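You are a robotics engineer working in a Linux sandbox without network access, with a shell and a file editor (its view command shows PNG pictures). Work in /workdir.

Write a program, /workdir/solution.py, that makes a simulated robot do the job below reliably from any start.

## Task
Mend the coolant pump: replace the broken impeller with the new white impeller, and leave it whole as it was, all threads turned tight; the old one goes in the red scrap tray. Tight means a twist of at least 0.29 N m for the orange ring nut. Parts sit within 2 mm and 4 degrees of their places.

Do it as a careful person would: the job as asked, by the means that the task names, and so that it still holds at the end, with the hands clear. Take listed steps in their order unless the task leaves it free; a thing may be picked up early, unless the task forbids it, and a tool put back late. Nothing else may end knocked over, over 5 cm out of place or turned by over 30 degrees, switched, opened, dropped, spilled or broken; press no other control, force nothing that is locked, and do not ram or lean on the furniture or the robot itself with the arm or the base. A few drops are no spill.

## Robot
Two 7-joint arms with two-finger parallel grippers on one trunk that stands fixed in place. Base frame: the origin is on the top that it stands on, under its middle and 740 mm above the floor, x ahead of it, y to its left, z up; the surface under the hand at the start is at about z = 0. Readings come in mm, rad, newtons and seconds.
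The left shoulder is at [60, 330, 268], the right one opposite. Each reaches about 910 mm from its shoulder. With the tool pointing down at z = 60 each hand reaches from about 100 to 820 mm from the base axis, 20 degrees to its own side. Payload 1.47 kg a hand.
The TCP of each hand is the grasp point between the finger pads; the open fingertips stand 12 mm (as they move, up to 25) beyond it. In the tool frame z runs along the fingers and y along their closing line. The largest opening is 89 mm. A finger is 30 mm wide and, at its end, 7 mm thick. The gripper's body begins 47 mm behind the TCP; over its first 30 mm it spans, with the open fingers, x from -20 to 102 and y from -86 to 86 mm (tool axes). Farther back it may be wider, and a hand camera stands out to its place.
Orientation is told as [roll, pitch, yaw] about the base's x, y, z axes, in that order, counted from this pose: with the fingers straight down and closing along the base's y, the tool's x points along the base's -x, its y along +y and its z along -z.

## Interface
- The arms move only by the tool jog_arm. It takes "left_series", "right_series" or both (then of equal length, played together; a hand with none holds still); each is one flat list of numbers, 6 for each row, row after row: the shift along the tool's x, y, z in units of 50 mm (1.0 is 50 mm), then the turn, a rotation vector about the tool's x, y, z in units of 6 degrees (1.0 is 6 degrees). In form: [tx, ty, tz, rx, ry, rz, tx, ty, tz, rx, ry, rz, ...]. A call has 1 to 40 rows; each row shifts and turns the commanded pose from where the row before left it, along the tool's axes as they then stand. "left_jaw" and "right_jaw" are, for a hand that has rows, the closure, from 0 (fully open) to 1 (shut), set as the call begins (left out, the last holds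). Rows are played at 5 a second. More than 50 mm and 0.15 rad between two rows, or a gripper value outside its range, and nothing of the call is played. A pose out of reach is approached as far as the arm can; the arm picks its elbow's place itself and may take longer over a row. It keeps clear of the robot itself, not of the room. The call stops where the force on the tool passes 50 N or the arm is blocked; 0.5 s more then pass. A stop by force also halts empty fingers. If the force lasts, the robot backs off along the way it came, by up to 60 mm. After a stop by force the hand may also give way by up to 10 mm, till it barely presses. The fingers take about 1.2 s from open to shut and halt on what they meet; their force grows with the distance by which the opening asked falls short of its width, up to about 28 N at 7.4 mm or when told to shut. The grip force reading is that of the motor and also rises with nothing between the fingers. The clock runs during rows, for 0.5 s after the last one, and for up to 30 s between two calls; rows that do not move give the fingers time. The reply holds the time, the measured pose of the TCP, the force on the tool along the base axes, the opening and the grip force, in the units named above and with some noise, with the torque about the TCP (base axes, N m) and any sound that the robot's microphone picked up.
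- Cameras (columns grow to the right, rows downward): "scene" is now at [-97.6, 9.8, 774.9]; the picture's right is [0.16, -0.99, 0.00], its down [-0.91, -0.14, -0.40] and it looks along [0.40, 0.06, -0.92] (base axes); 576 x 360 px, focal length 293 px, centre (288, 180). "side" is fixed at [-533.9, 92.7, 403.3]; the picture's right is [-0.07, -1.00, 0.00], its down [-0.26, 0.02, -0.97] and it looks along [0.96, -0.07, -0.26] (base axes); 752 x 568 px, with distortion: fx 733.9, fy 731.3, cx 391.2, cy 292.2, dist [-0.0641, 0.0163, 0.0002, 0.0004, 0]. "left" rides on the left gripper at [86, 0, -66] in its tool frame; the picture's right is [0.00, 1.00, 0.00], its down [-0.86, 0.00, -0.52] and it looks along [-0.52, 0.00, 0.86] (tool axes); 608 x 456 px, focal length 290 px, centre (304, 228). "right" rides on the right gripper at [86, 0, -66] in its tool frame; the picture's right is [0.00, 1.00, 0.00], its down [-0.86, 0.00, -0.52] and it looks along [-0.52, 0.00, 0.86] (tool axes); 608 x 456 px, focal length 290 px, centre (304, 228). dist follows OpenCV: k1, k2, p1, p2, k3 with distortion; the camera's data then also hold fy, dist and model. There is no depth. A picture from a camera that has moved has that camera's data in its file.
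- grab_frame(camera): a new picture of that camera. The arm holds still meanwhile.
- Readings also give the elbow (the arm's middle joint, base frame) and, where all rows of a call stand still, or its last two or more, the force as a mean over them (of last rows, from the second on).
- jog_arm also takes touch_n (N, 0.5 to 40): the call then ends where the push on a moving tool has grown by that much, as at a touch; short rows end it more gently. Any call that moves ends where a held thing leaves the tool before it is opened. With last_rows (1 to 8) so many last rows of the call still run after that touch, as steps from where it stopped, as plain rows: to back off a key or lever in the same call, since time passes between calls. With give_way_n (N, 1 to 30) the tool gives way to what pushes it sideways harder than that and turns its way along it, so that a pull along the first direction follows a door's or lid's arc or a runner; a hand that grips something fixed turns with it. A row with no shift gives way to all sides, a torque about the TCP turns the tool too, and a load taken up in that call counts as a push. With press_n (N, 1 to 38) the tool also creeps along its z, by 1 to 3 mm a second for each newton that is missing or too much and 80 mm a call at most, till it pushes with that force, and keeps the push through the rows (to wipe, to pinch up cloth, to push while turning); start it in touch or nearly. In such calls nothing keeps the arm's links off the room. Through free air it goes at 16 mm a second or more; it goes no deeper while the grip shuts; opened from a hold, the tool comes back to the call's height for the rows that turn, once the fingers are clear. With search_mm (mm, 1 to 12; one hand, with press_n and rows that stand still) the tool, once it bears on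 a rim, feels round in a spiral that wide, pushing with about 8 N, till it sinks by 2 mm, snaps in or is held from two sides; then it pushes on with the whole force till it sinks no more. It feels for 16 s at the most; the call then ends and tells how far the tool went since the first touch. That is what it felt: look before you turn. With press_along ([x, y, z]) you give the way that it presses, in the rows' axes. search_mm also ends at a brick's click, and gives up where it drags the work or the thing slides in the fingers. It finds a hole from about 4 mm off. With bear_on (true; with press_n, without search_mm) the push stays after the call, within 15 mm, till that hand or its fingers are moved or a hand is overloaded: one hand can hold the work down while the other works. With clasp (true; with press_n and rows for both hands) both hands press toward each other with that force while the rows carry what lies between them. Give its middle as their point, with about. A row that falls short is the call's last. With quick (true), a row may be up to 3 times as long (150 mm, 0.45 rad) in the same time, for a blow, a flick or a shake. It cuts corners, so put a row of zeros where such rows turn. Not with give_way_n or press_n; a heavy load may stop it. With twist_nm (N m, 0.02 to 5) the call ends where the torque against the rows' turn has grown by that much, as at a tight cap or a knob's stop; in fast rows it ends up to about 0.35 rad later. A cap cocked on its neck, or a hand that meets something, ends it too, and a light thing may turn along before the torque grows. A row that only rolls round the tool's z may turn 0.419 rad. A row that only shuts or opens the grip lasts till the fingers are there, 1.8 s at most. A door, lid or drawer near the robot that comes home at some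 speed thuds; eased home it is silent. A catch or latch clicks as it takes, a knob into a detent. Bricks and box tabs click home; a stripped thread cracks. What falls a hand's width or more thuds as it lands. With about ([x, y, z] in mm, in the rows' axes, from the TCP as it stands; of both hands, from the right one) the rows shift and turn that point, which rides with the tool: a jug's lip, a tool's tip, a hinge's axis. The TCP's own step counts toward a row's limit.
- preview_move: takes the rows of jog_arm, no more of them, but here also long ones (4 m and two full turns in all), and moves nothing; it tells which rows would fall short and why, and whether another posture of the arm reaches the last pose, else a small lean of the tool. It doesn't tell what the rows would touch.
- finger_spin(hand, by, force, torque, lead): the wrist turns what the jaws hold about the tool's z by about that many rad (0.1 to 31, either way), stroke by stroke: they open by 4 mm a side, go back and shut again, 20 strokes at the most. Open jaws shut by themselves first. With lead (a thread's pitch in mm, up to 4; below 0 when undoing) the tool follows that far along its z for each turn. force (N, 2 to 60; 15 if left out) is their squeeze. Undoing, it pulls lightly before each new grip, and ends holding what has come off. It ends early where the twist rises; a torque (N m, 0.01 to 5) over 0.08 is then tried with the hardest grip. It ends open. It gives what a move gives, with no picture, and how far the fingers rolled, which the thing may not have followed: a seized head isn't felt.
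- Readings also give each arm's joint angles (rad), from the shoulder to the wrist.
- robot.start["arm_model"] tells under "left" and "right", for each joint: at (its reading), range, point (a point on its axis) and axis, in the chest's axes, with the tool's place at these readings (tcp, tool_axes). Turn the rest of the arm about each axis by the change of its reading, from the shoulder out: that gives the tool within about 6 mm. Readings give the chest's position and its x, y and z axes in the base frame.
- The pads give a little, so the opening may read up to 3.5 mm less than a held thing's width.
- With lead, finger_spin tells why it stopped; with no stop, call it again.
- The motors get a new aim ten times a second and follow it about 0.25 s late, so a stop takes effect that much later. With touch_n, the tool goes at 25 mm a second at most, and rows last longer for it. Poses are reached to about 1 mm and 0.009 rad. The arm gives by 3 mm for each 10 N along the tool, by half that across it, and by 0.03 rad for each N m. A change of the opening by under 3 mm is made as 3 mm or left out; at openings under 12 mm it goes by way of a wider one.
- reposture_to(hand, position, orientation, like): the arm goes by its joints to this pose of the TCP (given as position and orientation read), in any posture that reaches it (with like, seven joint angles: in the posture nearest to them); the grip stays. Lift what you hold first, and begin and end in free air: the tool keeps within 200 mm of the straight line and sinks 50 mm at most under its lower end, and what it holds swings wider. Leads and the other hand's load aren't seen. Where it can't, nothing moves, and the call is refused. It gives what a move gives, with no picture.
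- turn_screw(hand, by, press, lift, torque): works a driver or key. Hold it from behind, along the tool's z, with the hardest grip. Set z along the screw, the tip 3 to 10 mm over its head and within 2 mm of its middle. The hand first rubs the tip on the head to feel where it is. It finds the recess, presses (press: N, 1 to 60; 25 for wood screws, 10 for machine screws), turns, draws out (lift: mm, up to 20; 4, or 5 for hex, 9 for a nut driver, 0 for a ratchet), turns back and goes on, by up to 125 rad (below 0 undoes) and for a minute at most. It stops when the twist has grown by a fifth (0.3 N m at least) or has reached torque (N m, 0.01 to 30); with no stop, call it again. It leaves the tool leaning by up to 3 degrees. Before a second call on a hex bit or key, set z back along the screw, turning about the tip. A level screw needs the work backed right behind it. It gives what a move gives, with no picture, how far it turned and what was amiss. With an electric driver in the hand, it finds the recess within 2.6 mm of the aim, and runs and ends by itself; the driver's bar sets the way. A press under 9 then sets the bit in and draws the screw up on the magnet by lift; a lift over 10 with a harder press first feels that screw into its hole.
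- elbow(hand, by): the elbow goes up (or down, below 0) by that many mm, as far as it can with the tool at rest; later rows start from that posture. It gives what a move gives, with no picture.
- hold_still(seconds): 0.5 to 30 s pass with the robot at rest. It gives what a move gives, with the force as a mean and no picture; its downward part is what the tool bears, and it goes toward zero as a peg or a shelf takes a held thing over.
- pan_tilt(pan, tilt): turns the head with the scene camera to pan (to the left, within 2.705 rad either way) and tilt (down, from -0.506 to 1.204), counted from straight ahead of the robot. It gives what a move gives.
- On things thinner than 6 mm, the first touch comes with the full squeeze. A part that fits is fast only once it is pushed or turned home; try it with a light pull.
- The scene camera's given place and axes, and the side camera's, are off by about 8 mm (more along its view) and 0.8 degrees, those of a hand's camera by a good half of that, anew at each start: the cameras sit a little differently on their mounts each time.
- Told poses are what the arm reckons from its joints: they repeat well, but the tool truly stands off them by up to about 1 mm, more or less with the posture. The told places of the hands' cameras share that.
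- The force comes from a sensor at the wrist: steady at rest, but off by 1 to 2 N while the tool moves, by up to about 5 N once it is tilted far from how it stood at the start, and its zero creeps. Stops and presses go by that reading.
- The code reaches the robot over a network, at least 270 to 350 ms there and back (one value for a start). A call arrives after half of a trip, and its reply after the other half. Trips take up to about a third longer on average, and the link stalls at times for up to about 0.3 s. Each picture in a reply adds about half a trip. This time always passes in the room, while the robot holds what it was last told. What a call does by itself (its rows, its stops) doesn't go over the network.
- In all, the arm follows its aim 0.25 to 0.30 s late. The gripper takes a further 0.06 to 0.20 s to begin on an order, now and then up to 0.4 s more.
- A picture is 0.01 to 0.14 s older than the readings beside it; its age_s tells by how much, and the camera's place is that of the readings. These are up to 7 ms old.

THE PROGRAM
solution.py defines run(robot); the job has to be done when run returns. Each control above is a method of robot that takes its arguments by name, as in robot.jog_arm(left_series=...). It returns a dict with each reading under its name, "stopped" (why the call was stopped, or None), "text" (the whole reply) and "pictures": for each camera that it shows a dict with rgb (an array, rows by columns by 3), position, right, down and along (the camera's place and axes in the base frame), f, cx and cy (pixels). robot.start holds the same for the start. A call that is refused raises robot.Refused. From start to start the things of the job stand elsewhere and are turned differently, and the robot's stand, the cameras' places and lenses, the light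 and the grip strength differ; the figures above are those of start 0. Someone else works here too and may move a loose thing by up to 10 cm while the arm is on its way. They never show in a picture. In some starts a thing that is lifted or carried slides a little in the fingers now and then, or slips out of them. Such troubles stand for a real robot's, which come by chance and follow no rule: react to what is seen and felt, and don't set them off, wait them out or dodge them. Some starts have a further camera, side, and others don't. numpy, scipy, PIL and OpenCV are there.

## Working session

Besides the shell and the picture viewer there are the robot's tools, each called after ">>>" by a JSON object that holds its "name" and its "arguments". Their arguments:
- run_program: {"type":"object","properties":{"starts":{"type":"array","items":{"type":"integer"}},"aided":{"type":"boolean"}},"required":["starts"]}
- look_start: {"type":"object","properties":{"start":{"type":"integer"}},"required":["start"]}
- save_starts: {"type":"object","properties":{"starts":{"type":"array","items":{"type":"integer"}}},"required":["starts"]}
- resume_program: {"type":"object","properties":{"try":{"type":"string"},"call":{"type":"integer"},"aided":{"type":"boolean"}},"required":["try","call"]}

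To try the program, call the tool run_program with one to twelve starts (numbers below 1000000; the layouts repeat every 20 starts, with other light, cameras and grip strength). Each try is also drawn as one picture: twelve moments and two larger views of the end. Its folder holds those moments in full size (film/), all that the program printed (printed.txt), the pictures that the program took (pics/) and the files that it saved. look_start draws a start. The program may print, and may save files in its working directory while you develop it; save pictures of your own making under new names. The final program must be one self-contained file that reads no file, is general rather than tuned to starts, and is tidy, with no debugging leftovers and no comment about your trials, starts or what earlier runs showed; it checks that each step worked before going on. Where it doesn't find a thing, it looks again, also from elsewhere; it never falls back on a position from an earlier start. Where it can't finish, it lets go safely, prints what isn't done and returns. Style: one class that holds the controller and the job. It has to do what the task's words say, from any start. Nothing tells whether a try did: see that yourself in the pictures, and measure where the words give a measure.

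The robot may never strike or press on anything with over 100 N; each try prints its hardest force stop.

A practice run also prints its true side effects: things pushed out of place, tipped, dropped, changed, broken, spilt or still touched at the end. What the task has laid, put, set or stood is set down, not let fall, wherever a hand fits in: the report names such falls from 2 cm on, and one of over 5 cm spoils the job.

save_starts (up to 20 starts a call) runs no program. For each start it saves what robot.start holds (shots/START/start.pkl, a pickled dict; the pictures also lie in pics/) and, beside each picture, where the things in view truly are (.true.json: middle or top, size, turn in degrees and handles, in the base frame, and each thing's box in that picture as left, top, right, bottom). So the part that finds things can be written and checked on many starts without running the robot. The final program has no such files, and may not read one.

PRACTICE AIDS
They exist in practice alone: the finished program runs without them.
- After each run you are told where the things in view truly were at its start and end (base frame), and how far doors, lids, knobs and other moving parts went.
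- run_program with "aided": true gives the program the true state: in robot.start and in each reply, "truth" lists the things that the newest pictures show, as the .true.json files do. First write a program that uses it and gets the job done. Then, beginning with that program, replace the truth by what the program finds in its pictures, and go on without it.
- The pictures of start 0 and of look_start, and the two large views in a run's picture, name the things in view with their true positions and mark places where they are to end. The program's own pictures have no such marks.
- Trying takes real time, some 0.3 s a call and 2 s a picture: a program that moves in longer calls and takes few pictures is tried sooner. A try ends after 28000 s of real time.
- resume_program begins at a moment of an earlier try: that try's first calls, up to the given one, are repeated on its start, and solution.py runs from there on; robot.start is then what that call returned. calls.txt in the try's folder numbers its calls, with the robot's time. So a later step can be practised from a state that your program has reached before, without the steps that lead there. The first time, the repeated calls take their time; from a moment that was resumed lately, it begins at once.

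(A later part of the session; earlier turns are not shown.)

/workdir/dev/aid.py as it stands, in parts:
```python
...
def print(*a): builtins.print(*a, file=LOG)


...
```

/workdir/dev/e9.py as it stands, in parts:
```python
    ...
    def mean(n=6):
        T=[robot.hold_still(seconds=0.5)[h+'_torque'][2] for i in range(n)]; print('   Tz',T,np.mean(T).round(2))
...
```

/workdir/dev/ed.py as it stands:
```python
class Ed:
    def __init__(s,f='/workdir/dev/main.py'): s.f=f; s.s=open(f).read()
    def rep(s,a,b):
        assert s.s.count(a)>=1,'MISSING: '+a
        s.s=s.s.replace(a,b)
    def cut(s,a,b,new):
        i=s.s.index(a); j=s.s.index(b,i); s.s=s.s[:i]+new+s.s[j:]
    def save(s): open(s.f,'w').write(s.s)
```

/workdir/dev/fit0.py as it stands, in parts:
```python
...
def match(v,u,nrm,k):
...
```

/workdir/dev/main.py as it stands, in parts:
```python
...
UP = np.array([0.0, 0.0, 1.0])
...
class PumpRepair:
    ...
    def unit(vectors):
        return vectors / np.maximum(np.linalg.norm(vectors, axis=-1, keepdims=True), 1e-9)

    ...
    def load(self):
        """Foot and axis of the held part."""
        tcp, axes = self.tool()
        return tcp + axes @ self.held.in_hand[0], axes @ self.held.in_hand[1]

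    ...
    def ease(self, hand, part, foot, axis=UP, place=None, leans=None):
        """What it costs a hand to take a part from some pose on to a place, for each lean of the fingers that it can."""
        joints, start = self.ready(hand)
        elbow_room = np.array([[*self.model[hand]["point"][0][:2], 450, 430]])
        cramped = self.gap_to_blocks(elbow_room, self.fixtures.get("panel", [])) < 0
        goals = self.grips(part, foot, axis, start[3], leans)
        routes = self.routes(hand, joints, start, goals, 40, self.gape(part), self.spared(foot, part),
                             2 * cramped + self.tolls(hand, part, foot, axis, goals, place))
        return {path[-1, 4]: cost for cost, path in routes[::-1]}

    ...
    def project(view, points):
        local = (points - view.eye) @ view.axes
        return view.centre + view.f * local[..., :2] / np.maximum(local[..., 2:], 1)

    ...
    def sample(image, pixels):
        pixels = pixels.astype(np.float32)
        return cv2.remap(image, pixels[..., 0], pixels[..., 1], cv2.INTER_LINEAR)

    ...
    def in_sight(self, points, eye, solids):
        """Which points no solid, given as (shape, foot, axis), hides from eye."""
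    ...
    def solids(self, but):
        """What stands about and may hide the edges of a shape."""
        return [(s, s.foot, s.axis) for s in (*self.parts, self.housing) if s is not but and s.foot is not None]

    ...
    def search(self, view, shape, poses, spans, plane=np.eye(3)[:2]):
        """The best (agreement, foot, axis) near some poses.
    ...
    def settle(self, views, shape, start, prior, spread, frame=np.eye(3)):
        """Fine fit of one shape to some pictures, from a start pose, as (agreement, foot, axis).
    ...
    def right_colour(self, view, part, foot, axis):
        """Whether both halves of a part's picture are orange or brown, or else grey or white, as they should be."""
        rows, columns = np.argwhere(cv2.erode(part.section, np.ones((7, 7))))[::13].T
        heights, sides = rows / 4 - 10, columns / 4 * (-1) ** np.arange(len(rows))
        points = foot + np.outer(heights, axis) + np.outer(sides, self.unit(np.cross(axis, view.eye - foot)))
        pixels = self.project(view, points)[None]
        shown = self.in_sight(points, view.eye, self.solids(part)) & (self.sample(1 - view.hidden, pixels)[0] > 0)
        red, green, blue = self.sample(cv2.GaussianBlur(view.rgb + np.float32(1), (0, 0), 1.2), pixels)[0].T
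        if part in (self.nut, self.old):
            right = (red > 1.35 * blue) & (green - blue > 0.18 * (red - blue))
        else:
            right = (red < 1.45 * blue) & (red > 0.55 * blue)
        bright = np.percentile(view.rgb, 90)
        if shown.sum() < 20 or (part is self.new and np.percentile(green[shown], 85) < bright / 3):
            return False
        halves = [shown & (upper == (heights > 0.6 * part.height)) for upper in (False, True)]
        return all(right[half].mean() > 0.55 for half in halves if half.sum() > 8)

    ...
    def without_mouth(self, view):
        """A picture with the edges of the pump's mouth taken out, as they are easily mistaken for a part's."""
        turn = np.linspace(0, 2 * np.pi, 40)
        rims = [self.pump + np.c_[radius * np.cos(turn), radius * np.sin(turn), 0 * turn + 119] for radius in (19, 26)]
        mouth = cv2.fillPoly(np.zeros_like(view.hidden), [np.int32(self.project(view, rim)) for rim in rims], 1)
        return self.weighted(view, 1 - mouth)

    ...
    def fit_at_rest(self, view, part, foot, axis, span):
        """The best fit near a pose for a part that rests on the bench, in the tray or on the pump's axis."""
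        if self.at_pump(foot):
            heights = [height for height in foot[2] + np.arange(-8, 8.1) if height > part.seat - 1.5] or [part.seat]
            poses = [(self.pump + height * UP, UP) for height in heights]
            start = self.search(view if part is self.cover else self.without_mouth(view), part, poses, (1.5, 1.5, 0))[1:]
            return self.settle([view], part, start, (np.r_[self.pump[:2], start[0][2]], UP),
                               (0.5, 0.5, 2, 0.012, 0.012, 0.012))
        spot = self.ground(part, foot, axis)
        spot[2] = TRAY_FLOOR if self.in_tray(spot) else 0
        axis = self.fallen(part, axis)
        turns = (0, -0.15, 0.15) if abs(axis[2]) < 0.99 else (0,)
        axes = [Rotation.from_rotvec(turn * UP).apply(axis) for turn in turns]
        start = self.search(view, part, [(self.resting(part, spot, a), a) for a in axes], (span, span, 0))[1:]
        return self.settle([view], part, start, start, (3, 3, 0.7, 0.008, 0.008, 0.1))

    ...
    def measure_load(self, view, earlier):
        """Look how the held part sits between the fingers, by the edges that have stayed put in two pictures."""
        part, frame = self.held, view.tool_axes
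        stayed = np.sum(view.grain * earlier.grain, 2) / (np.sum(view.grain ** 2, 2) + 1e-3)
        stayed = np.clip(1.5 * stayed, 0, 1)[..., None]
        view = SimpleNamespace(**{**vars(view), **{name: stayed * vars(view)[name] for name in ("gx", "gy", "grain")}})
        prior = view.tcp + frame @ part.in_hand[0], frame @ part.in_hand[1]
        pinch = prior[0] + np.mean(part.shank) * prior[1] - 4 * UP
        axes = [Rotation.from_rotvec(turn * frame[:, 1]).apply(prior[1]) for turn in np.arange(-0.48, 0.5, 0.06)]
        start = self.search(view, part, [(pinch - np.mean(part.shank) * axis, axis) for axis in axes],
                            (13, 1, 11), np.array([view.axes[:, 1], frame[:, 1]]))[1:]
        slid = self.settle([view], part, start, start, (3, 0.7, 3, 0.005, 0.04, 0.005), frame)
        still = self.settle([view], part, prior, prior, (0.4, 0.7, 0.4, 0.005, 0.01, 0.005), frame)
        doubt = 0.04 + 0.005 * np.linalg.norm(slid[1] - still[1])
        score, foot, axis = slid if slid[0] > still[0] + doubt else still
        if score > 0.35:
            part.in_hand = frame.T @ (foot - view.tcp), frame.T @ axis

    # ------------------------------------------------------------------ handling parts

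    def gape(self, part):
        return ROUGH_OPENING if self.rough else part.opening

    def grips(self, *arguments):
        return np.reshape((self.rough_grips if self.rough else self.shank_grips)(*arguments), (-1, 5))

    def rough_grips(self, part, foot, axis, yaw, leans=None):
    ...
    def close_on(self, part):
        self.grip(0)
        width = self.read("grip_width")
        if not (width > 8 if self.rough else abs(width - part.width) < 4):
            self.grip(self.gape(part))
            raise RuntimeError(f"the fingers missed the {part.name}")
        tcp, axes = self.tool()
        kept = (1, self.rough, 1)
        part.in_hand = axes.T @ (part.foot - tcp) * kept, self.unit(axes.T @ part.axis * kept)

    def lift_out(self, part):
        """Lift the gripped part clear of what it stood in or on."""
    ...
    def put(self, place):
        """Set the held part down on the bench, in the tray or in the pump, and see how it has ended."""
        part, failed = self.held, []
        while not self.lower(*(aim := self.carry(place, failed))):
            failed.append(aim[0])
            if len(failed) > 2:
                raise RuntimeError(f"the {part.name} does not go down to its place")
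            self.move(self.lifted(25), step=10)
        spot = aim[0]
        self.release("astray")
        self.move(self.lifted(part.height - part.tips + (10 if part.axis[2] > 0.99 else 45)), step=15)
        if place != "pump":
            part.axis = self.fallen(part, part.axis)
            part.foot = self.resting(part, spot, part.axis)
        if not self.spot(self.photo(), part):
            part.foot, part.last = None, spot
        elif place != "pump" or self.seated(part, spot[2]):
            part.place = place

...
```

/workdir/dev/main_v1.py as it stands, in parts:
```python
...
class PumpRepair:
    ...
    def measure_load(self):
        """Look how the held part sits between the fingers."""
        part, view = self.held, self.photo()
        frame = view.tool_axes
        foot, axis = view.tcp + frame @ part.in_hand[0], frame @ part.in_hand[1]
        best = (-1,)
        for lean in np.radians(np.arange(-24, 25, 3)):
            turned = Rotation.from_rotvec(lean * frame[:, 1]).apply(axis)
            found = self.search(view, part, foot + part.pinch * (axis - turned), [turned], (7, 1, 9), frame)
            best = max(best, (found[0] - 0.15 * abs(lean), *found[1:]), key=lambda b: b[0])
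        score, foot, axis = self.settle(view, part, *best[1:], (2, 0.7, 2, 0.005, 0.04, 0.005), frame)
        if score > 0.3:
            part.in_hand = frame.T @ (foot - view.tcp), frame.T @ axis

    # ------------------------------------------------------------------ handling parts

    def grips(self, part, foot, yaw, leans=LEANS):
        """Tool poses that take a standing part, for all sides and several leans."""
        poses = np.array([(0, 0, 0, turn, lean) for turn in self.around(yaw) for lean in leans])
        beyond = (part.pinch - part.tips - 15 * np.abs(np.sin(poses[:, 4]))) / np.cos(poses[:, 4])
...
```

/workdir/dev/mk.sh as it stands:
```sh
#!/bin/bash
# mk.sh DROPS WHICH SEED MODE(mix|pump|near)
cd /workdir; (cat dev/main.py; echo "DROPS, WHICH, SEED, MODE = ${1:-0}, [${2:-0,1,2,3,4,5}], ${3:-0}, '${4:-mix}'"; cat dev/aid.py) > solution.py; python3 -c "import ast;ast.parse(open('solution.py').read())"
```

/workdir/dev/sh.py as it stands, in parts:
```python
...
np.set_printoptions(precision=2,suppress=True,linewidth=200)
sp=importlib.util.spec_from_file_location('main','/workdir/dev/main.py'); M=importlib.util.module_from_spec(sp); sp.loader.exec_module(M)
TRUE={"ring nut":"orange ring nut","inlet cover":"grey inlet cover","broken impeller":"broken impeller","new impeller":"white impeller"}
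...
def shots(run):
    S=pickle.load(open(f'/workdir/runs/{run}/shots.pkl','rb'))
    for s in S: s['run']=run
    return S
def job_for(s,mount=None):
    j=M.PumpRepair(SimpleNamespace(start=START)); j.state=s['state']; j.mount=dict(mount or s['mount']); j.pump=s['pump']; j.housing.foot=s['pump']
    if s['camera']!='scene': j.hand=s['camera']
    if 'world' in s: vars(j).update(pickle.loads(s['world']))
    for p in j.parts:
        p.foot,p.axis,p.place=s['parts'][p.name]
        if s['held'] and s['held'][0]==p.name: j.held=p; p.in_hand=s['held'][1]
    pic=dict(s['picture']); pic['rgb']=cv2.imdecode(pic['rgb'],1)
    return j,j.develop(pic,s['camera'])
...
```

View /tmp/b.png

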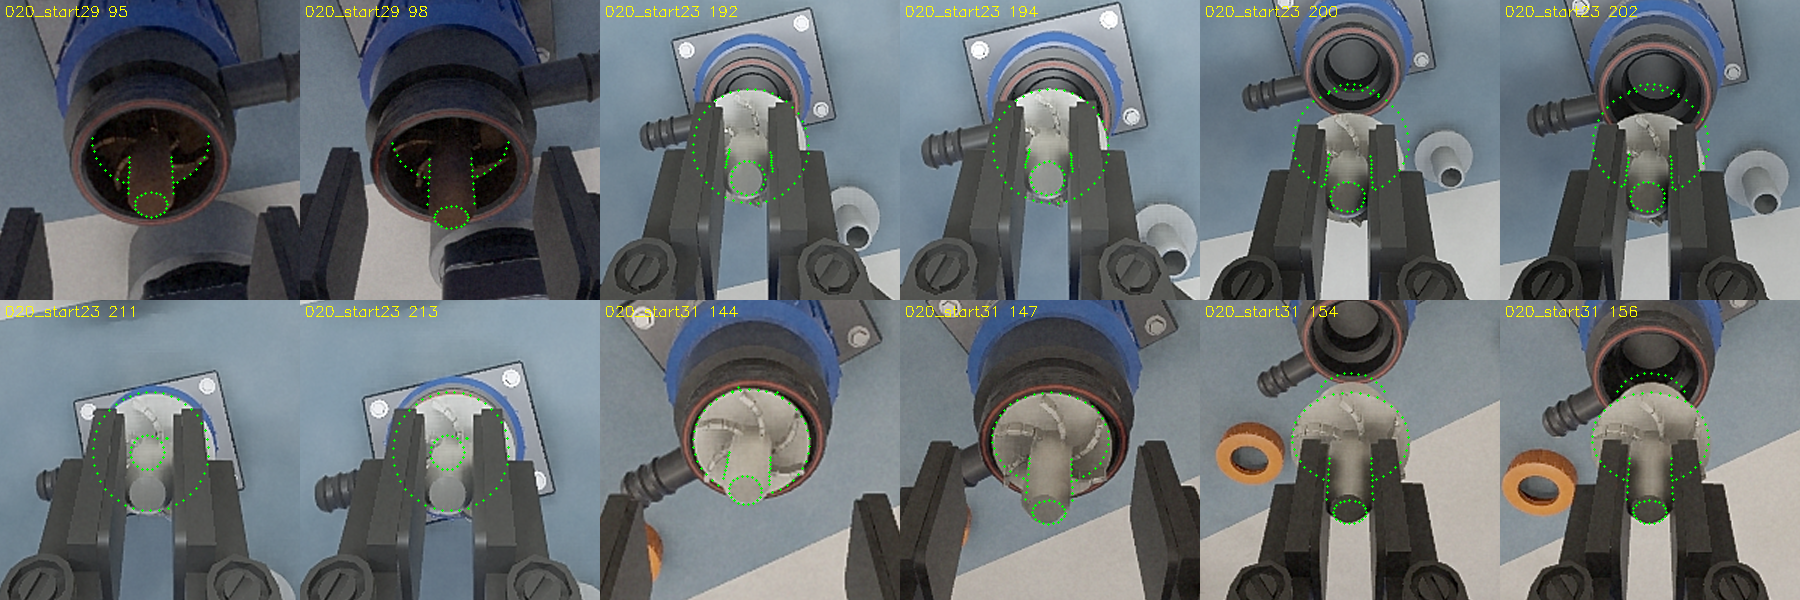

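```bash
cd /workdir; python3 - <<'E'
import glob,re,numpy as np
n=0; rows=[]
for f in sorted(glob.glob('runs/01[5689]_*/log.txt')+glob.glob('runs/020_*/log.txt')):
    lean=None
    for l in open(f):
        m=re.search(r'travel \w+ \[.*?\] \[\s*(\S+)\s+(\S+?)\s*\]',l)
        if m: lean=float(m[2])
        m=re.match(r'#(\d+) .*load (FAILED )?(\w+) \w+ \[(.*?)\] slid \[(.*?)\] mid \[.*?\] tilt (\d+)/(\d+) err \[(.*?)\]',l)
        if m:
            n+=1; sl=np.array(m[5].split(),float); er=np.array(m[8].split(),float)
            if np.linalg.norm(sl)>2.5 or np.linalg.norm(er)>2.5: print(f[5:-8],m[1],m[3],'lean',lean,m[4],'slid',sl,f'{m[6]}/{m[7]}','err',er, '<<<' if np.linalg.norm(er)>3 else '')
print(n)
E
```

```text
015_start0 61 ring lean 0.0 0.92, 0.92 slid [-0.1 -0.   0.1] 0/0 err [-2.3 -0.9 -0.5] 
015_start0 81 inlet lean -0.0 0.77, 0.37 slid [ 0.2 -0.   3. ] 0/1 err [-1.  -0.7 -0.7] 
015_start1 122 new lean -0.0 0.73, 0.21 slid [0.1 0.  4.7] 0/0 err [ 0.8 -0.2 -0.5] 
015_start1 142 inlet lean 0.0 0.63, 0.12 slid [ 0.1 -0.6 16.6] 3/1 err [-0.5 -1.3  3.6] <<<
015_start1 147 inlet lean 0.0 0.75, 0.68 slid [-1.   0.2  4. ] 3/3 err [ 0.3  0.4 -1.2] 
015_start10 146 inlet lean 0.0 0.76, 0.69 slid [ 3.7 -0.1 -1.5] 2/0 err [ 2.5 -0.6  1.3] 
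015_start3 121 new lean 15.0 0.72, 0.39 slid [-0.1 -0.2  3.2] 1/0 err [-1.1  0.5  2.8] <<<
015_start3 125 new lean 15.0 0.78, 0.74 slid [-0.1  0.1 -0.1] 1/1 err [-1.4  0.9  2.5] <<<
015_start4 104 broken lean -0.0 0.83, 0.78 slid [-2.5 -0.1  0.5] 0/1 err [-1.4  0.5 -0.4] 
015_start4 124 new lean 15.0 0.72, 0.43 slid [ 7.4 -0.9 12.1] 3/0 err [ 4.7  7.1 -8.5] <<<
015_start4 128 new lean 15.0 0.77, 0.4 slid [14.2 -0.  -2.7] 13/3 err [ 9.  12.5 -4.3] <<<
015_start4 130 new lean 15.0 0.68, 0.59 slid [ -6.6   0.7 -11.3] 10/7 err [5.6 6.2 3.9] <<<
015_start4 135 new lean 3.0 0.37, 0.08 slid [0. 0. 0.] 0/17 err [ 9.7 -1.8  2.3] <<<
015_start4 140 new lean 3.0 0.51, 0.4 slid [-4.6  0.5  4.1] 10/17 err [ 0.6 -1.  -2.2] 
015_start4 156 new lean 0.0 0.72, 0.59 slid [-2.1  0.1  1.3] 1/0 err [-2.4  0.3 -2.2] <<<
015_start4 160 new lean 0.0 0.83, 0.78 slid [ 6.3  0.2 -4. ] 3/4 err [ 3.1 -1.   1.4] <<<
015_start4 177 inlet lean 0.0 0.69, 0.33 slid [-2.1  0.1  2. ] 3/0 err [-2.2  0.8 -2.1] <<<
015_start4 182 inlet lean 0.0 0.87, 0.86 slid [-0.1 -0.1 -0. ] 1/3 err [-3.3  0.3 -2.5] <<<
015_start5 106 broken lean -15.0 0.73, 0.23 slid [1.  0.  4.1] 0/0 err [-0.9  0.6 -0.4] 
015_start5 126 new lean -15.0 0.71, 0.57 slid [ 2.2 -0.2 -2.6] 1/1 err [ 0.9 -2.6  2. ] <<<
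015_start6 82 inlet lean 0.0 0.71, 0.27 slid [-0.2  0.1  4.3] 0/0 err [-0.   0.4 -0.9] 
015_start6 150 new lean 69.0 0.4, 0.34 slid [ 1.1 -0.   3.4] 9/13 err [-0.9 -0.   1.4] 
015_start9 165 inlet lean 0.0 0.57, 0.12 slid [-0.2  0.2  6.6] 1/1 err [ 1.   1.  -0.2] 
016_start0 63 ring lean -0.0 0.92, 0.46 slid [-0.8 -0.1 -2.4] 0/0 err [-2.1 -0.1 -0.2] 
016_start0 85 inlet lean 0.0 0.77, 0.37 slid [ 0.1 -0.1  2.9] 0/1 err [-1.  -0.9 -0. ] 
016_start0 161 new lean -0.0 0.44, 0.25 slid [-0.4  0.2 10.4] 0/0 err [-1.8  1.  -1.9] 
016_start13 149 new lean -0.0 0.82, 0.43 slid [ 1.5 -0.1  5.5] 11/11 err [-0.8  0.4  0. ] 
016_start4 201 new lean 15.0 0.55, 0.5 slid [24.5 -0.3  4.8] 14/0 err [10.4 15.8  1.3] <<<
016_start4 209 new lean 1.0 0.33, 0.05 slid [0. 0. 0.] 0/14 err [10.  15.1 -3.4] <<<
016_start4 217 new lean 1.0 0.35, 0.05 slid [-27.4  -0.6 -11.8] 28/14 err [1.1 2.4 5.4] <<<
016_start4 226 new lean 29.0 0.51, 0.25 slid [4.8 0.8 2.2] 13/15 err [-0.1 -0.2  5.1] <<<
016_start5 195 ring lean 0.0 0.9, 0.27 slid [-0.4 -0.  -2.7] 0/0 err [-0.3 -0.4 -0.5] 
019_start10 162 broken lean -10.0 0.8, 0.7 slid [-0.3 -0.6  2. ] 80/83 err [-1.5 -0.7 -1.9] 
019_start13 63 ring lean 0.0 0.89, 0.29 slid [-0.5 -0.1 -3.9] 1/1 err [-0.4 -0.  -0.2] 
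019_start2 154 broken lean -0.0 0.74, 0.42 slid [-2.9  0.2 -3.2] 8/8 err [ 0.6 -1.  -1.2] 
019_start2 204 new lean -0.0 0.72, 0.49 slid [-2.4 -0.1 -4.6] 9/10 err [ 1.1 -1.6 -1.4] 
019_start2 238 new lean 9.0 0.71, 0.51 slid [-1.   0.3  2.1] 4/3 err [2.1 0.2 2.6] <<<
019_start3 113 inlet lean 0.0 0.62, 0.18 slid [-1.1 -0.1  6.5] 0/1 err [-0.3  1.1 -0.4] 
019_start3 163 broken lean 0.0 0.63, 0.27 slid [-4.4  0.1 -1.9] 12/12 err [ 0.3  1.2 -1.6] 
020_start23 194 new lean 29.0 0.74, 0.49 slid [16.2 -0.1  2.1] 14/0 err [-7.5  1.8  5. ] <<<
020_start23 202 new lean 15.0 0.51, 0.08 slid [-25.6  -1.1   3.3] 28/15 err [ 2.7 -2.  -9.6] <<<
020_start23 213 new lean 42.0 0.58, 0.43 slid [10.2  0.1  8.5] 28/15 err [ -2.9  -0.9 -12.8] <<<
020_start23 225 new lean 15.0 0.58, 0.17 slid [-10.4   0.5 -16.4] 25/25 err [ 1.9 -1.6 -2.7] <<<
020_start25 85 inlet lean 0.0 0.81, 0.29 slid [-0.6  0.3  6.2] 0/0 err [ 0.4 -0.4 -0.2] 
020_start26 94 inlet lean 1.0 0.77, 0.13 slid [-0.1  0.3 11.3] 0/1 err [ 0.3  0.4 -0. ] 
020_start26 147 broken lean -8.0 0.55, 0.39 slid [-5.   0.2 12.8] 56/75 err [-10.3  -3.8  -4.2] <<<
020_start31 156 new lean -0.0 0.66, 0.39 slid [-2.2  0.  -5.1] 8/9 err [-0.3 -0.1 -0. ] 
020_start31 178 new lean 8.0 0.71, 0.51 slid [-0.9  0.2  2.8] 0/2 err [-0.7  0.1 -0.1] 
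020_start37 254 ring lean -17.0 0.74, 0.49 slid [ 3.2 -0.2 -6.5] 94/94 err [ 0.  -0.4  0.2] 
308
```

```bash
cd /workdir; cp dev/main.py dev/main_v3b.py; cat > /tmp/e.py <<'E'
import sys; sys.path.insert(0,'/workdir/dev')
from ed import Ed
e=Ed()
e.cut('''        prior = view.tcp + frame @ part.in_hand[0]''','''    # ------------------------------------------------------------------ handling parts''','''        foot, axis = view.tcp + frame @ part.in_hand[0], frame @ part.in_hand[1]
        sunk = self.search(view, part, [(foot - depth * UP, axis) for depth in np.arange(-3, 18, 0.7)], (0, 0, 0))[1:]
        pinch = foot + np.mean(part.shank) * axis - 4 * UP
        axes = [Rotation.from_rotvec(turn * frame[:, 1]).apply(axis) for turn in np.arange(-0.48, 0.5, 0.06)]
        turned = self.search(view, part, [(pinch - np.mean(part.shank) * axis, axis) for axis in axes],
                             (13, 1, 11), np.array([view.axes[:, 1], frame[:, 1]]))[1:]
        fits = []
        for pose, play, sway, doubt in (((foot, axis), 0.4, 0.01, 0), (sunk, 0.6, 0.01, 0.03), (turned, 3, 0.04, 0.1)):
            fit = self.settle([view], part, pose, pose, (play, 0.7, play, 0.005, sway, 0.005), frame)
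            fits.append((fit[0] - doubt * (1 + np.linalg.norm(fit[1] - foot) / 12), fit))
        score, foot, axis = max(fits, key=lambda fit: fit[0])[1]
        if score > 0.35:
            part.in_hand = frame.T @ (foot - view.tcp), frame.T @ axis

''')
e.rep('''        """Look how the held part sits between the fingers, by the edges that have stayed put in two pictures."""
''','''        """Look how the held part sits between the fingers, by the edges that have stayed put in two pictures.

        It is most likely as it was gripped; else it has slid down, or it has also turned between the pads.
        """
''')
e.save()
E
python3 /tmp/e.py; cat > dev/t_load.py <<'E'
import sys,time,glob,os; sys.path.insert(0,'/workdir/dev')
from sh import *
import sh
sp=importlib.util.spec_from_file_location('old','/workdir/dev/main_v3b.py'); O=importlib.util.module_from_spec(sp); sp.loader.exec_module(O)
part,parts=int(sys.argv[1]),int(sys.argv[2]); k=0; E=[]
for run in sorted(os.path.basename(r) for r in glob.glob('runs/01[569]_*')+glob.glob('runs/020_*')):
    k+=1
    if k%parts!=part: continue
    S=[s for s in shots(run) if s['by'][-1]=='carry' and s['held']]
    for a,b in zip(S,S[1:]):
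        o=b['truth'].get(TRUE[b['held'][0]])
        if not o or not 1<=b['n']-a['n']<=5 or b['state'][b['camera']+'_position'][2]>a['state'][a['camera']+'_position'][2]-25: continue
        if 'world' not in b and run[:3]!='015': continue
        e=[]
        for mod in (O,M):
            sh.M=mod; _,va=job_for(a); j,v=job_for(b); p=j.held; f0,a0=j.load(); j.measure_load(v,va); f,ax=j.load()
            e.append((np.linalg.norm(f+ax*p.height/2-o['centre']),np.degrees(np.arccos(np.clip(ax[2],-1,1)))-o['tilt']))
        E.append((e[0][0],e[1][0]))
        if max(e[0][0],e[1][0])>2.8 and abs(e[0][0]-e[1][0])>.5 or e[1][0]>4: print(run,b['n'],p.name[:3],'prior %.1f'%np.linalg.norm(f0+a0*p.height/2-o['centre']),'old %.1f/%.0f new %.1f/%.0f'%(*e[0],*e[1]))
E=np.array(E); print(len(E),E.mean(0),(E>3).sum(0),(E>6).sum(0))
E
(timeout 570 python3 dev/t_load.py 0 2 > /tmp/o0 2>&1 &  timeout 570 python3 dev/t_load.py 1 2 > /tmp/o1 2>&1; wait); cat /tmp/o0 /tmp/o1
```

```text
016_start4 209 new prior 18.4 old 18.4/-14 new 18.4/-14
016_start4 217 new prior 18.0 old 6.0/14 new 18.0/-14
016_start4 226 new prior 5.4 old 5.1/-2 new 5.1/-2
019_start2 238 new prior 5.0 old 3.3/1 new 1.9/-3
103 [1.21 1.32] [4 3] [1 2]
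016_start0 161 new prior 8.6 old 2.8/0 new 1.1/0
020_start23 194 new prior 1.0 old 9.1/14 new 9.1/14
020_start23 202 new prior 9.0 old 10.2/13 new 10.2/13
020_start23 213 new prior 10.6 old 13.1/13 new 10.5/-15
020_start26 147 bro prior 0.6 old 11.7/-19 new 0.7/0
96 [1.36 1.19] [5 4] [4 3]
```

```bash
cd /workdir; sed -i 's/(turned, 3, 0.04, 0.1))/(turned, 3, 0.04, 0.14))/' dev/main.py; python3 - <<'E'
import sys; sys.path.insert(0,'/workdir/dev')
from sh import *
for s in shots('015_start4'):
    if 118<=s['n']<=130: print(s['n'],s['by'],s['held'] and s['held'][0],s['state'][s['camera']+'_position'])
E
```

```text
124 ['bring', 'put', 'put', 'carry'] new impeller [158.9, -13.0, 205.6]
128 ['put', 'put', 'height_over', 'height_over'] new impeller [155.2, -18.3, 186.0]
130 ['put', 'put', 'height_over', 'height_over'] new impeller [159.0, -12.6, 168.3]
```

```bash
cd /workdir; (timeout 570 python3 dev/t_load.py 0 2 > /tmp/o0 2>&1 &  timeout 570 python3 dev/t_load.py 1 2 > /tmp/o1 2>&1; wait); cat /tmp/o0 /tmp/o1; cat > /tmp/v18.py <<'E'
import sys,time,glob,os; sys.path.insert(0,'/workdir/dev')
from sh import *
def stats(j,view,part,foot,axis):
    rows, columns = np.argwhere(cv2.erode(part.section, np.ones((7, 7))))[::13].T
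    heights, sides = rows / 4 - 10, columns / 4 * (-1) ** np.arange(len(rows))
    points = foot + np.outer(heights, axis) + np.outer(sides, j.unit(np.cross(axis, view.eye - foot)))
    pixels = j.project(view, points)[None]
    shown = j.in_sight(points, view.eye, j.solids(part)) & (j.sample(1 - view.hidden, pixels)[0] > 0)
    red, green, blue = j.sample(cv2.GaussianBlur(view.rgb + np.float32(1), (0, 0), 1.2), pixels)[0].T
    right = (red > 1.35 * blue) & (green - blue > 0.18 * (red - blue))
    halves = [shown & (upper == (heights > 0.6 * part.height)) for upper in (False, True)]
    return [(int(h.sum()),round(float(right[h].mean()),2),round(float((red>1.35*blue)[h].mean()),2),np.median(np.c_[red,green,blue][h],0).round().tolist()) for h in halves if h.sum()>8]
R=[]
for run in sorted(os.path.basename(r) for r in glob.glob('runs/01[5689]_*')+glob.glob('runs/020_*')):
    for s in shots(run):
        if s['by'][-1]=='reach_for' and s['parts']['broken impeller'][2]=='pump' and s['parts']['inlet cover'][2]=='bench' and s['parts']['ring nut'][2]=='bench' and s['parts']['broken impeller'][0] is not None:
            j,v=job_for(s)
            if np.linalg.norm((v.tcp-j.pump)[:2])>70: continue
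            st=stats(j,v,j.old,j.old.foot,j.old.axis); R.append((min(x[1] for x in st),run,s['n'],st,np.percentile(v.rgb.reshape(-1,3),85,axis=0)))
R.sort(key=lambda r:r[0]); print(len(R))
for r in R[:7]: print(r)
E
python3 /tmp/v18.py
```

```text
016_start4 209 new prior 18.4 old 18.4/-14 new 18.4/-14
016_start4 217 new prior 18.0 old 6.0/14 new 18.0/-14
016_start4 226 new prior 5.4 old 5.1/-2 new 5.1/-2
019_start2 238 new prior 5.0 old 3.3/1 new 1.9/-3
103 [1.21 1.32] [4 3] [1 2]
016_start0 161 new prior 8.6 old 2.8/0 new 1.1/0
020_start23 194 new prior 1.0 old 9.1/14 new 0.5/0
020_start23 202 new prior 9.0 old 10.2/13 new 9.0/-15
020_start23 213 new prior 10.6 old 13.1/13 new 10.5/-15
020_start23 225 new prior 13.4 old 3.7/0 new 13.4/-25
020_start26 147 bro prior 0.6 old 11.7/-19 new 0.7/0
020_start37 254 rin prior 6.5 old 0.5/-0 new 3.7/-4
96 [1.36 1.22] [5 4] [4 3]
100
(0.38, '020_start29', 98, [(286, 0.38, 0.63, [12.0, 9.0, 7.0]), (138, 0.46, 0.83, [34.0, 24.0, 22.0])], array([155., 147., 145.]))
(0.48, '016_start3', 100, [(319, 0.48, 0.86, [13.0, 9.0, 7.0]), (138, 0.75, 0.87, [51.0, 36.0, 30.0])], array([177., 170., 171.]))
(0.6, '018_start4', 98, [(374, 0.6, 0.75, [13.0, 9.0, 7.0]), (138, 0.75, 0.84, [47.0, 35.0, 30.0])], array([176., 175., 173.]))
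(0.69, '016_start5', 97, [(160, 0.69, 0.84, [24.0, 18.0, 16.0]), (138, 0.85, 0.91, [54.0, 39.0, 31.0])], array([172., 169., 164.]))
(0.7, '019_start8', 107, [(313, 0.7, 0.86, [14.0, 9.0, 7.0]), (138, 0.96, 1.0, [50.0, 34.0, 26.0])], array([168., 164., 163.]))
(0.71, '020_start23', 98, [(326, 0.71, 0.81, [17.0, 12.0, 9.0]), (138, 0.83, 0.93, [49.0, 35.0, 28.0])], array([175., 176., 172.]))
(0.72, '016_start19', 99, [(280, 0.72, 0.75, [17.0, 12.0, 10.0]), (138, 0.93, 0.97, [46.0, 33.0, 27.0])], array([165., 158., 161.]))
```

```bash
cd /workdir; cat > /tmp/e.py <<'E'
import sys; sys.path.insert(0,'/workdir/dev')
from ed import Ed
e=Ed()
e.rep('''        for pose, play, sway, doubt in (((foot, axis), 0.4, 0.01, 0), (sunk, 0.6, 0.01, 0.03), (turned, 3, 0.04, 0.14)):
''','''        for pose, play, sway, doubt in (((foot, axis), 0.4, 0.01, 0), (sunk, 0.6, 0.01, 0.03),
                                        (turned, 3, 0.04, 0.14 if part.steady else 0.05)):
''')
e.rep('''        part.in_hand = axes.T @ (part.foot - tcp) * kept, self.unit(axes.T @ part.axis * kept)
''','''        part.in_hand = axes.T @ (part.foot - tcp) * kept, self.unit(axes.T @ part.axis * kept)
        part.steady = part.place != "astray" and part.axis[2] > 0.99
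''')
e.rep('''            failed.append(aim[0])
''','''            failed.append(aim[0])
            part.steady = False
''')
e.rep('''        """Whether both halves of a part's picture are orange or brown, or else grey or white, as they should be."""
''','''        """Whether both halves of a part's picture are orange or brown, or else grey or white, as they should be."""
        if part is self.old and part.place == "pump":  # too dark down there to tell
            return True
''')
e.rep("(green - blue > 0.18 * (red - blue))","(green - blue > 0.18 * (red - blue) - 2)")
e.rep('''        """What it costs a hand to take a part from some pose on to a place, for each lean of the fingers that it can."""''','''        """What it costs a hand to take a part from some pose on to a place, for each lean that allows it."""''')
e.rep('''            poses = [(self.pump + height * UP, UP) for height in heights]
            start = self.search(view if part is self.cover else self.without_mouth(view), part, poses, (1.5, 1.5, 0))[1:]
''','''            plain = view if part is self.cover else self.without_mouth(view)
            start = self.search(plain, part, [(self.pump + height * UP, UP) for height in heights], (1.5, 1.5, 0))[1:]
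''')
e.save()
e=Ed('/workdir/dev/sh.py'); e.rep("j.held=p; p.in_hand=s['held'][1]","j.held=p; p.in_hand=s['held'][1]; p.steady=True"); e.save()
E
python3 /tmp/e.py; awk 'length>120{print FILENAME": "FNR": "length}' dev/main.py; python3 dev/t_fake.py 4 2>&1 | tail -2 | cut -c1-250; dev/mk.sh 2 0,1,2,3,4,5 5 mix
```

```text
l [156, -14] c1.6  | W 309 | W 309 | W 309 | W 309 | l [313, -18] c0.8  | l [156, -14] c0.0  | l [163, -168] c0.6  | l [156, -14] c2.3  | l [312, 142] c0.9  | l [117, 118] c6.5 t15 | l [157, -13] c1.2 t15 | l [163, -168] c2.3  | l [156, -14] c-0.2  |
time 303 cpu 17
```

>>> {"name": "run_program", "arguments": {"starts": [20,21,25,27,34,38,22,24,30,32,33,35], "aided": true}}

```text
start 20: the program ran to its end; ended at 799 s after 438 calls; force stops 0; side effects: none; picture: runs/021_start20/film.png
truly, at the start (base frame, mm): white impeller middle [103.0, -179.0, 27.0], turned -156.0 degrees; grey inlet cover middle [226.0, 57.0, 135.0], turned -135.0 degrees; orange ring nut middle [226.0, 57.0, 120.0], turned -135.0 degrees; broken impeller middle [226.0, 57.0, 111.0], turned -135.0 degrees; red scrap tray top [382.0, 212.0, 4.0], turned -135.0 degrees; red scrap tray middle [382.0, 212.0, 15.0], turned -135.0 degrees; leaflet middle [591.0, 56.0, 133.0], turned -139.0 degrees
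truly, at the end (base frame, mm): white impeller middle [226.0, 57.0, 111.0], turned 90.0 degrees; grey inlet cover middle [227.0, 57.0, 135.0], turned -171.0 degrees; orange ring nut middle [226.0, 57.0, 120.0], turned -139.0 degrees; broken impeller middle [384.0, 208.0, 31.0], turned -137.0 degrees; red scrap tray top [382.0, 212.0, 4.0], turned -135.0 degrees
done 799

start 21: the program ran to its end; ended at 781 s after 426 calls; force stops 0; side effects: none; picture: runs/021_start21/film.png
truly, at the start (base frame, mm): white impeller middle [162.0, 111.0, 27.0], turned 162.0 degrees; grey inlet cover middle [156.0, -14.0, 135.0], turned -135.0 degrees; orange ring nut middle [156.0, -14.0, 120.0], turned -135.0 degrees; red scrap tray top [311.0, 141.0, 4.0], turned -135.0 degrees; leaflet middle [562.0, 28.0, 133.0], turned -130.0 degrees; red scrap tray middle [311.0, 141.0, 15.0], turned -135.0 degrees
truly, at the end (base frame, mm): white impeller middle [155.0, -14.0, 111.0], turned 151.0 degrees; grey inlet cover middle [156.0, -14.0, 135.0], turned -80.0 degrees; orange ring nut middle [156.0, -14.0, 120.0], turned -117.0 degrees; broken impeller middle [308.0, 140.0, 31.0], turned -135.0 degrees; red scrap tray top [311.0, 141.0, 4.0], turned -135.0 degrees
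done 781

start 25: the program ran to its end; ended at 297 s after 140 calls; force stops 0; side effects: none; picture: runs/021_start25/film.png
truly, at the start (base frame, mm): white impeller middle [55.0, -93.0, 27.0], turned 92.0 degrees; grey inlet cover middle [170.0, -150.0, 135.0], turned -90.0 degrees; orange ring nut middle [170.0, -150.0, 120.0], turned -90.0 degrees; red scrap tray top [170.0, 70.0, 4.0], turned -90.0 degrees; leaflet middle [442.0, 211.0, 133.0], turned -62.0 degrees; red scrap tray middle [170.0, 70.0, 15.0], turned -90.0 degrees
truly, at the end (base frame, mm): white impeller middle [100.0, -89.0, 20.0], turned -18.0 degrees; grey inlet cover middle [291.0, -221.0, 21.0], turned -90.0 degrees; orange ring nut middle [276.0, -41.0, 9.0], turned -120.0 degrees; broken impeller middle [169.0, 76.0, 31.0], turned -179.0 degrees; red scrap tray top [170.0, 70.0, 4.0], turned -90.0 degrees
NOT DONE 297

start 27: the program ran to its end; ended at 745 s after 403 calls; force stops 0; side effects: none; picture: runs/021_start27/film.png
truly, at the start (base frame, mm): white impeller middle [151.0, 103.0, 27.0], turned 39.0 degrees; grey inlet cover middle [156.0, -14.0, 135.0], turned -135.0 degrees; orange ring nut middle [156.0, -14.0, 120.0], turned -135.0 degrees; red scrap tray top [311.0, 141.0, 4.0], turned -135.0 degrees; leaflet middle [571.0, 20.0, 133.0], turned -123.0 degrees; red scrap tray middle [311.0, 141.0, 15.0], turned -135.0 degrees
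truly, at the end (base frame, mm): white impeller middle [155.0, -14.0, 111.0], turned 69.0 degrees; grey inlet cover middle [155.0, -14.0, 135.0], turned -105.0 degrees; orange ring nut middle [156.0, -14.0, 120.0], turned 28.0 degrees; broken impeller middle [308.0, 140.0, 31.0], turned -135.0 degrees; red scrap tray top [311.0, 141.0, 4.0], turned -135.0 degrees
done 745

start 34: the program ran to its end; ended at 761 s after 403 calls; force stops 0; side effects: none; picture: runs/021_start34/film.png
truly, at the start (base frame, mm): white impeller middle [128.0, 83.0, 27.0], turned 161.0 degrees; grey inlet cover middle [226.0, 57.0, 135.0], turned -135.0 degrees; orange ring nut middle [226.0, 57.0, 120.0], turned -135.0 degrees; red scrap tray top [382.0, 212.0, 4.0], turned -135.0 degrees; red scrap tray middle [382.0, 212.0, 15.0], turned -135.0 degrees
truly, at the end (base frame, mm): white impeller middle [226.0, 56.0, 111.0], turned 161.0 degrees; grey inlet cover middle [227.0, 56.0, 135.0], turned -135.0 degrees; orange ring nut middle [226.0, 57.0, 120.0], turned 49.0 degrees; broken impeller middle [380.0, 216.0, 31.0], turned -133.0 degrees; red scrap tray top [382.0, 212.0, 4.0], turned -135.0 degrees
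done 761

start 38: the program ran to its end; ended at 346 s after 183 calls; force stops 0; side effects: none; picture: runs/021_start38/film.png
truly, at the start (base frame, mm): white impeller middle [310.0, -117.0, 27.0], turned -110.0 degrees; grey inlet cover middle [170.0, -50.0, 135.0], turned -90.0 degrees; orange ring nut middle [170.0, -50.0, 120.0], turned -90.0 degrees; red scrap tray top [170.0, 170.0, 4.0], turned -90.0 degrees; leaflet middle [494.0, 220.0, 133.0], turned -81.0 degrees; red scrap tray middle [170.0, 170.0, 15.0], turned -90.0 degrees
truly, at the end (base frame, mm): white impeller middle [170.0, -50.0, 111.0], turned -109.0 degrees; grey inlet cover middle [76.0, -243.0, 21.0], turned 20.0 degrees; orange ring nut middle [288.0, 171.0, 9.0], turned -47.0 degrees; broken impeller middle [172.0, 168.0, 31.0], turned -91.0 degrees; red scrap tray top [170.0, 170.0, 4.0], turned -90.0 degrees
NOT DONE 345

start 22: the program ran to its end; ended at 893 s after 466 calls; force stops 0; side effects: none; picture: runs/021_start22/film.png
truly, at the start (base frame, mm): white impeller middle [86.0, 87.0, 27.0], turned -14.0 degrees; grey inlet cover middle [226.0, 57.0, 135.0], turned -135.0 degrees; orange ring nut middle [226.0, 57.0, 120.0], turned -135.0 degrees; red scrap tray top [382.0, 212.0, 4.0], turned -135.0 degrees; red scrap tray middle [382.0, 212.0, 15.0], turned -135.0 degrees; leaflet middle [530.0, 64.0, 133.0], turned -125.0 degrees
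truly, at the end (base frame, mm): white impeller middle [226.0, 57.0, 111.0], turned -44.0 degrees; grey inlet cover middle [226.0, 57.0, 135.0], turned 138.0 degrees; orange ring nut middle [226.0, 57.0, 120.0], turned -144.0 degrees; broken impeller middle [380.0, 208.0, 31.0], turned -135.0 degrees; red scrap tray top [382.0, 212.0, 4.0], turned -135.0 degrees
done 893

start 24: the program ran to its end; ended at 1920 s after 713 calls; force stops 2, the hardest at 80 N; side effects: none; picture: runs/021_start24/film.png
truly, at the start (base frame, mm): white impeller middle [117.0, 117.0, 27.0], turned -39.0 degrees; grey inlet cover middle [156.0, -14.0, 135.0], turned -135.0 degrees; orange ring nut middle [156.0, -14.0, 120.0], turned -135.0 degrees; red scrap tray top [311.0, 141.0, 4.0], turned -135.0 degrees; red scrap tray middle [311.0, 141.0, 15.0], turned -135.0 degrees; leaflet middle [599.0, 106.0, 133.0], turned -122.0 degrees
truly, at the end (base frame, mm): white impeller middle [155.0, -14.0, 111.0], turned -39.0 degrees; grey inlet cover middle [155.0, -14.0, 135.0], turned 105.0 degrees; orange ring nut middle [-1625.0, -856.0, -731.0], turned -69.0 degrees; broken impeller middle [309.0, 140.0, 31.0], turned -135.0 degrees; red scrap tray top [311.0, 141.0, 4.0], turned -135.0 degrees
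NOT DONE 1920

start 30: the program ran to its end; ended at 563 s after 307 calls; force stops 0; side effects: none; picture: runs/021_start30/film.png
truly, at the start (base frame, mm): white impeller middle [286.0, -68.0, 27.0], turned -161.0 degrees; grey inlet cover middle [226.0, 57.0, 135.0], turned -135.0 degrees; orange ring nut middle [226.0, 57.0, 120.0], turned -135.0 degrees; red scrap tray top [382.0, 212.0, 4.0], turned -135.0 degrees; leaflet middle [589.0, 82.0, 133.0], turned -137.0 degrees; red scrap tray middle [382.0, 212.0, 15.0], turned -135.0 degrees
truly, at the end (base frame, mm): white impeller middle [226.0, 57.0, 111.0], turned -159.0 degrees; grey inlet cover middle [226.0, 57.0, 135.0], turned -121.0 degrees; orange ring nut middle [226.0, 57.0, 120.0], turned 166.0 degrees; broken impeller middle [379.0, 208.0, 31.0], turned -134.0 degrees; red scrap tray top [382.0, 212.0, 4.0], turned -135.0 degrees
done 563

start 32: the program ran to its end; ended at 265 s after 128 calls; force stops 0; side effects: cp worn was dropped, not set down; picture: runs/021_start32/film.png
truly, at the start (base frame, mm): white impeller middle [230.0, -70.0, 27.0], turned -135.0 degrees; grey inlet cover middle [156.0, -14.0, 135.0], turned -135.0 degrees; orange ring nut middle [156.0, -14.0, 120.0], turned -135.0 degrees; red scrap tray top [311.0, 142.0, 4.0], turned -135.0 degrees; red scrap tray middle [311.0, 142.0, 15.0], turned -135.0 degrees; leaflet middle [545.0, 3.0, 133.0], turned -119.0 degrees
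truly, at the end (base frame, mm): white impeller middle [230.0, -70.0, 27.0], turned -135.0 degrees; grey inlet cover middle [184.0, -156.0, 21.0], turned -135.0 degrees; orange ring nut middle [318.0, -21.0, 9.0], turned -121.0 degrees; broken impeller middle [69.0, 43.0, 20.0], turned -103.0 degrees; red scrap tray top [311.0, 142.0, 4.0], turned -135.0 degrees
NOT DONE 265

start 33: the program ran to its end; ended at 714 s after 424 calls; force stops 0; side effects: none; picture: runs/021_start33/film.png
truly, at the start (base frame, mm): white impeller middle [284.0, -56.0, 27.0], turned -141.0 degrees; grey inlet cover middle [226.0, 57.0, 135.0], turned -135.0 degrees; orange ring nut middle [226.0, 57.0, 120.0], turned -135.0 degrees; broken impeller middle [226.0, 57.0, 111.0], turned -135.0 degrees; red scrap tray top [382.0, 212.0, 4.0], turned -135.0 degrees; red scrap tray middle [382.0, 212.0, 15.0], turned -135.0 degrees; leaflet middle [596.0, 116.0, 133.0], turned -132.0 degrees
truly, at the end (base frame, mm): white impeller middle [226.0, 57.0, 111.0], turned 134.0 degrees; grey inlet cover middle [226.0, 56.0, 135.0], turned 134.0 degrees; orange ring nut middle [226.0, 57.0, 120.0], turned -140.0 degrees; broken impeller middle [380.0, 212.0, 31.0], turned -136.0 degrees; red scrap tray top [382.0, 212.0, 4.0], turned -135.0 degrees
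done 714

start 35: the program ran to its end; ended at 641 s after 361 calls; force stops 0; side effects: cp worn was dropped, not set down; picture: runs/021_start35/film.png
truly, at the start (base frame, mm): white impeller middle [181.0, -161.0, 27.0], turned -61.0 degrees; grey inlet cover middle [170.0, -50.0, 135.0], turned -90.0 degrees; orange ring nut middle [170.0, -50.0, 120.0], turned -90.0 degrees; red scrap tray top [170.0, 170.0, 4.0], turned -90.0 degrees; leaflet middle [446.0, 292.0, 133.0], turned -72.0 degrees; red scrap tray middle [170.0, 170.0, 15.0], turned -90.0 degrees
truly, at the end (base frame, mm): white impeller middle [171.0, -50.0, 111.0], turned -61.0 degrees; grey inlet cover middle [170.0, -50.0, 135.0], turned -119.0 degrees; orange ring nut middle [170.0, -50.0, 120.0], turned -58.0 degrees; broken impeller middle [195.0, 192.0, 24.0], turned -147.0 degrees; red scrap tray top [166.0, 159.0, 4.0], turned -81.0 degrees
done 641
```

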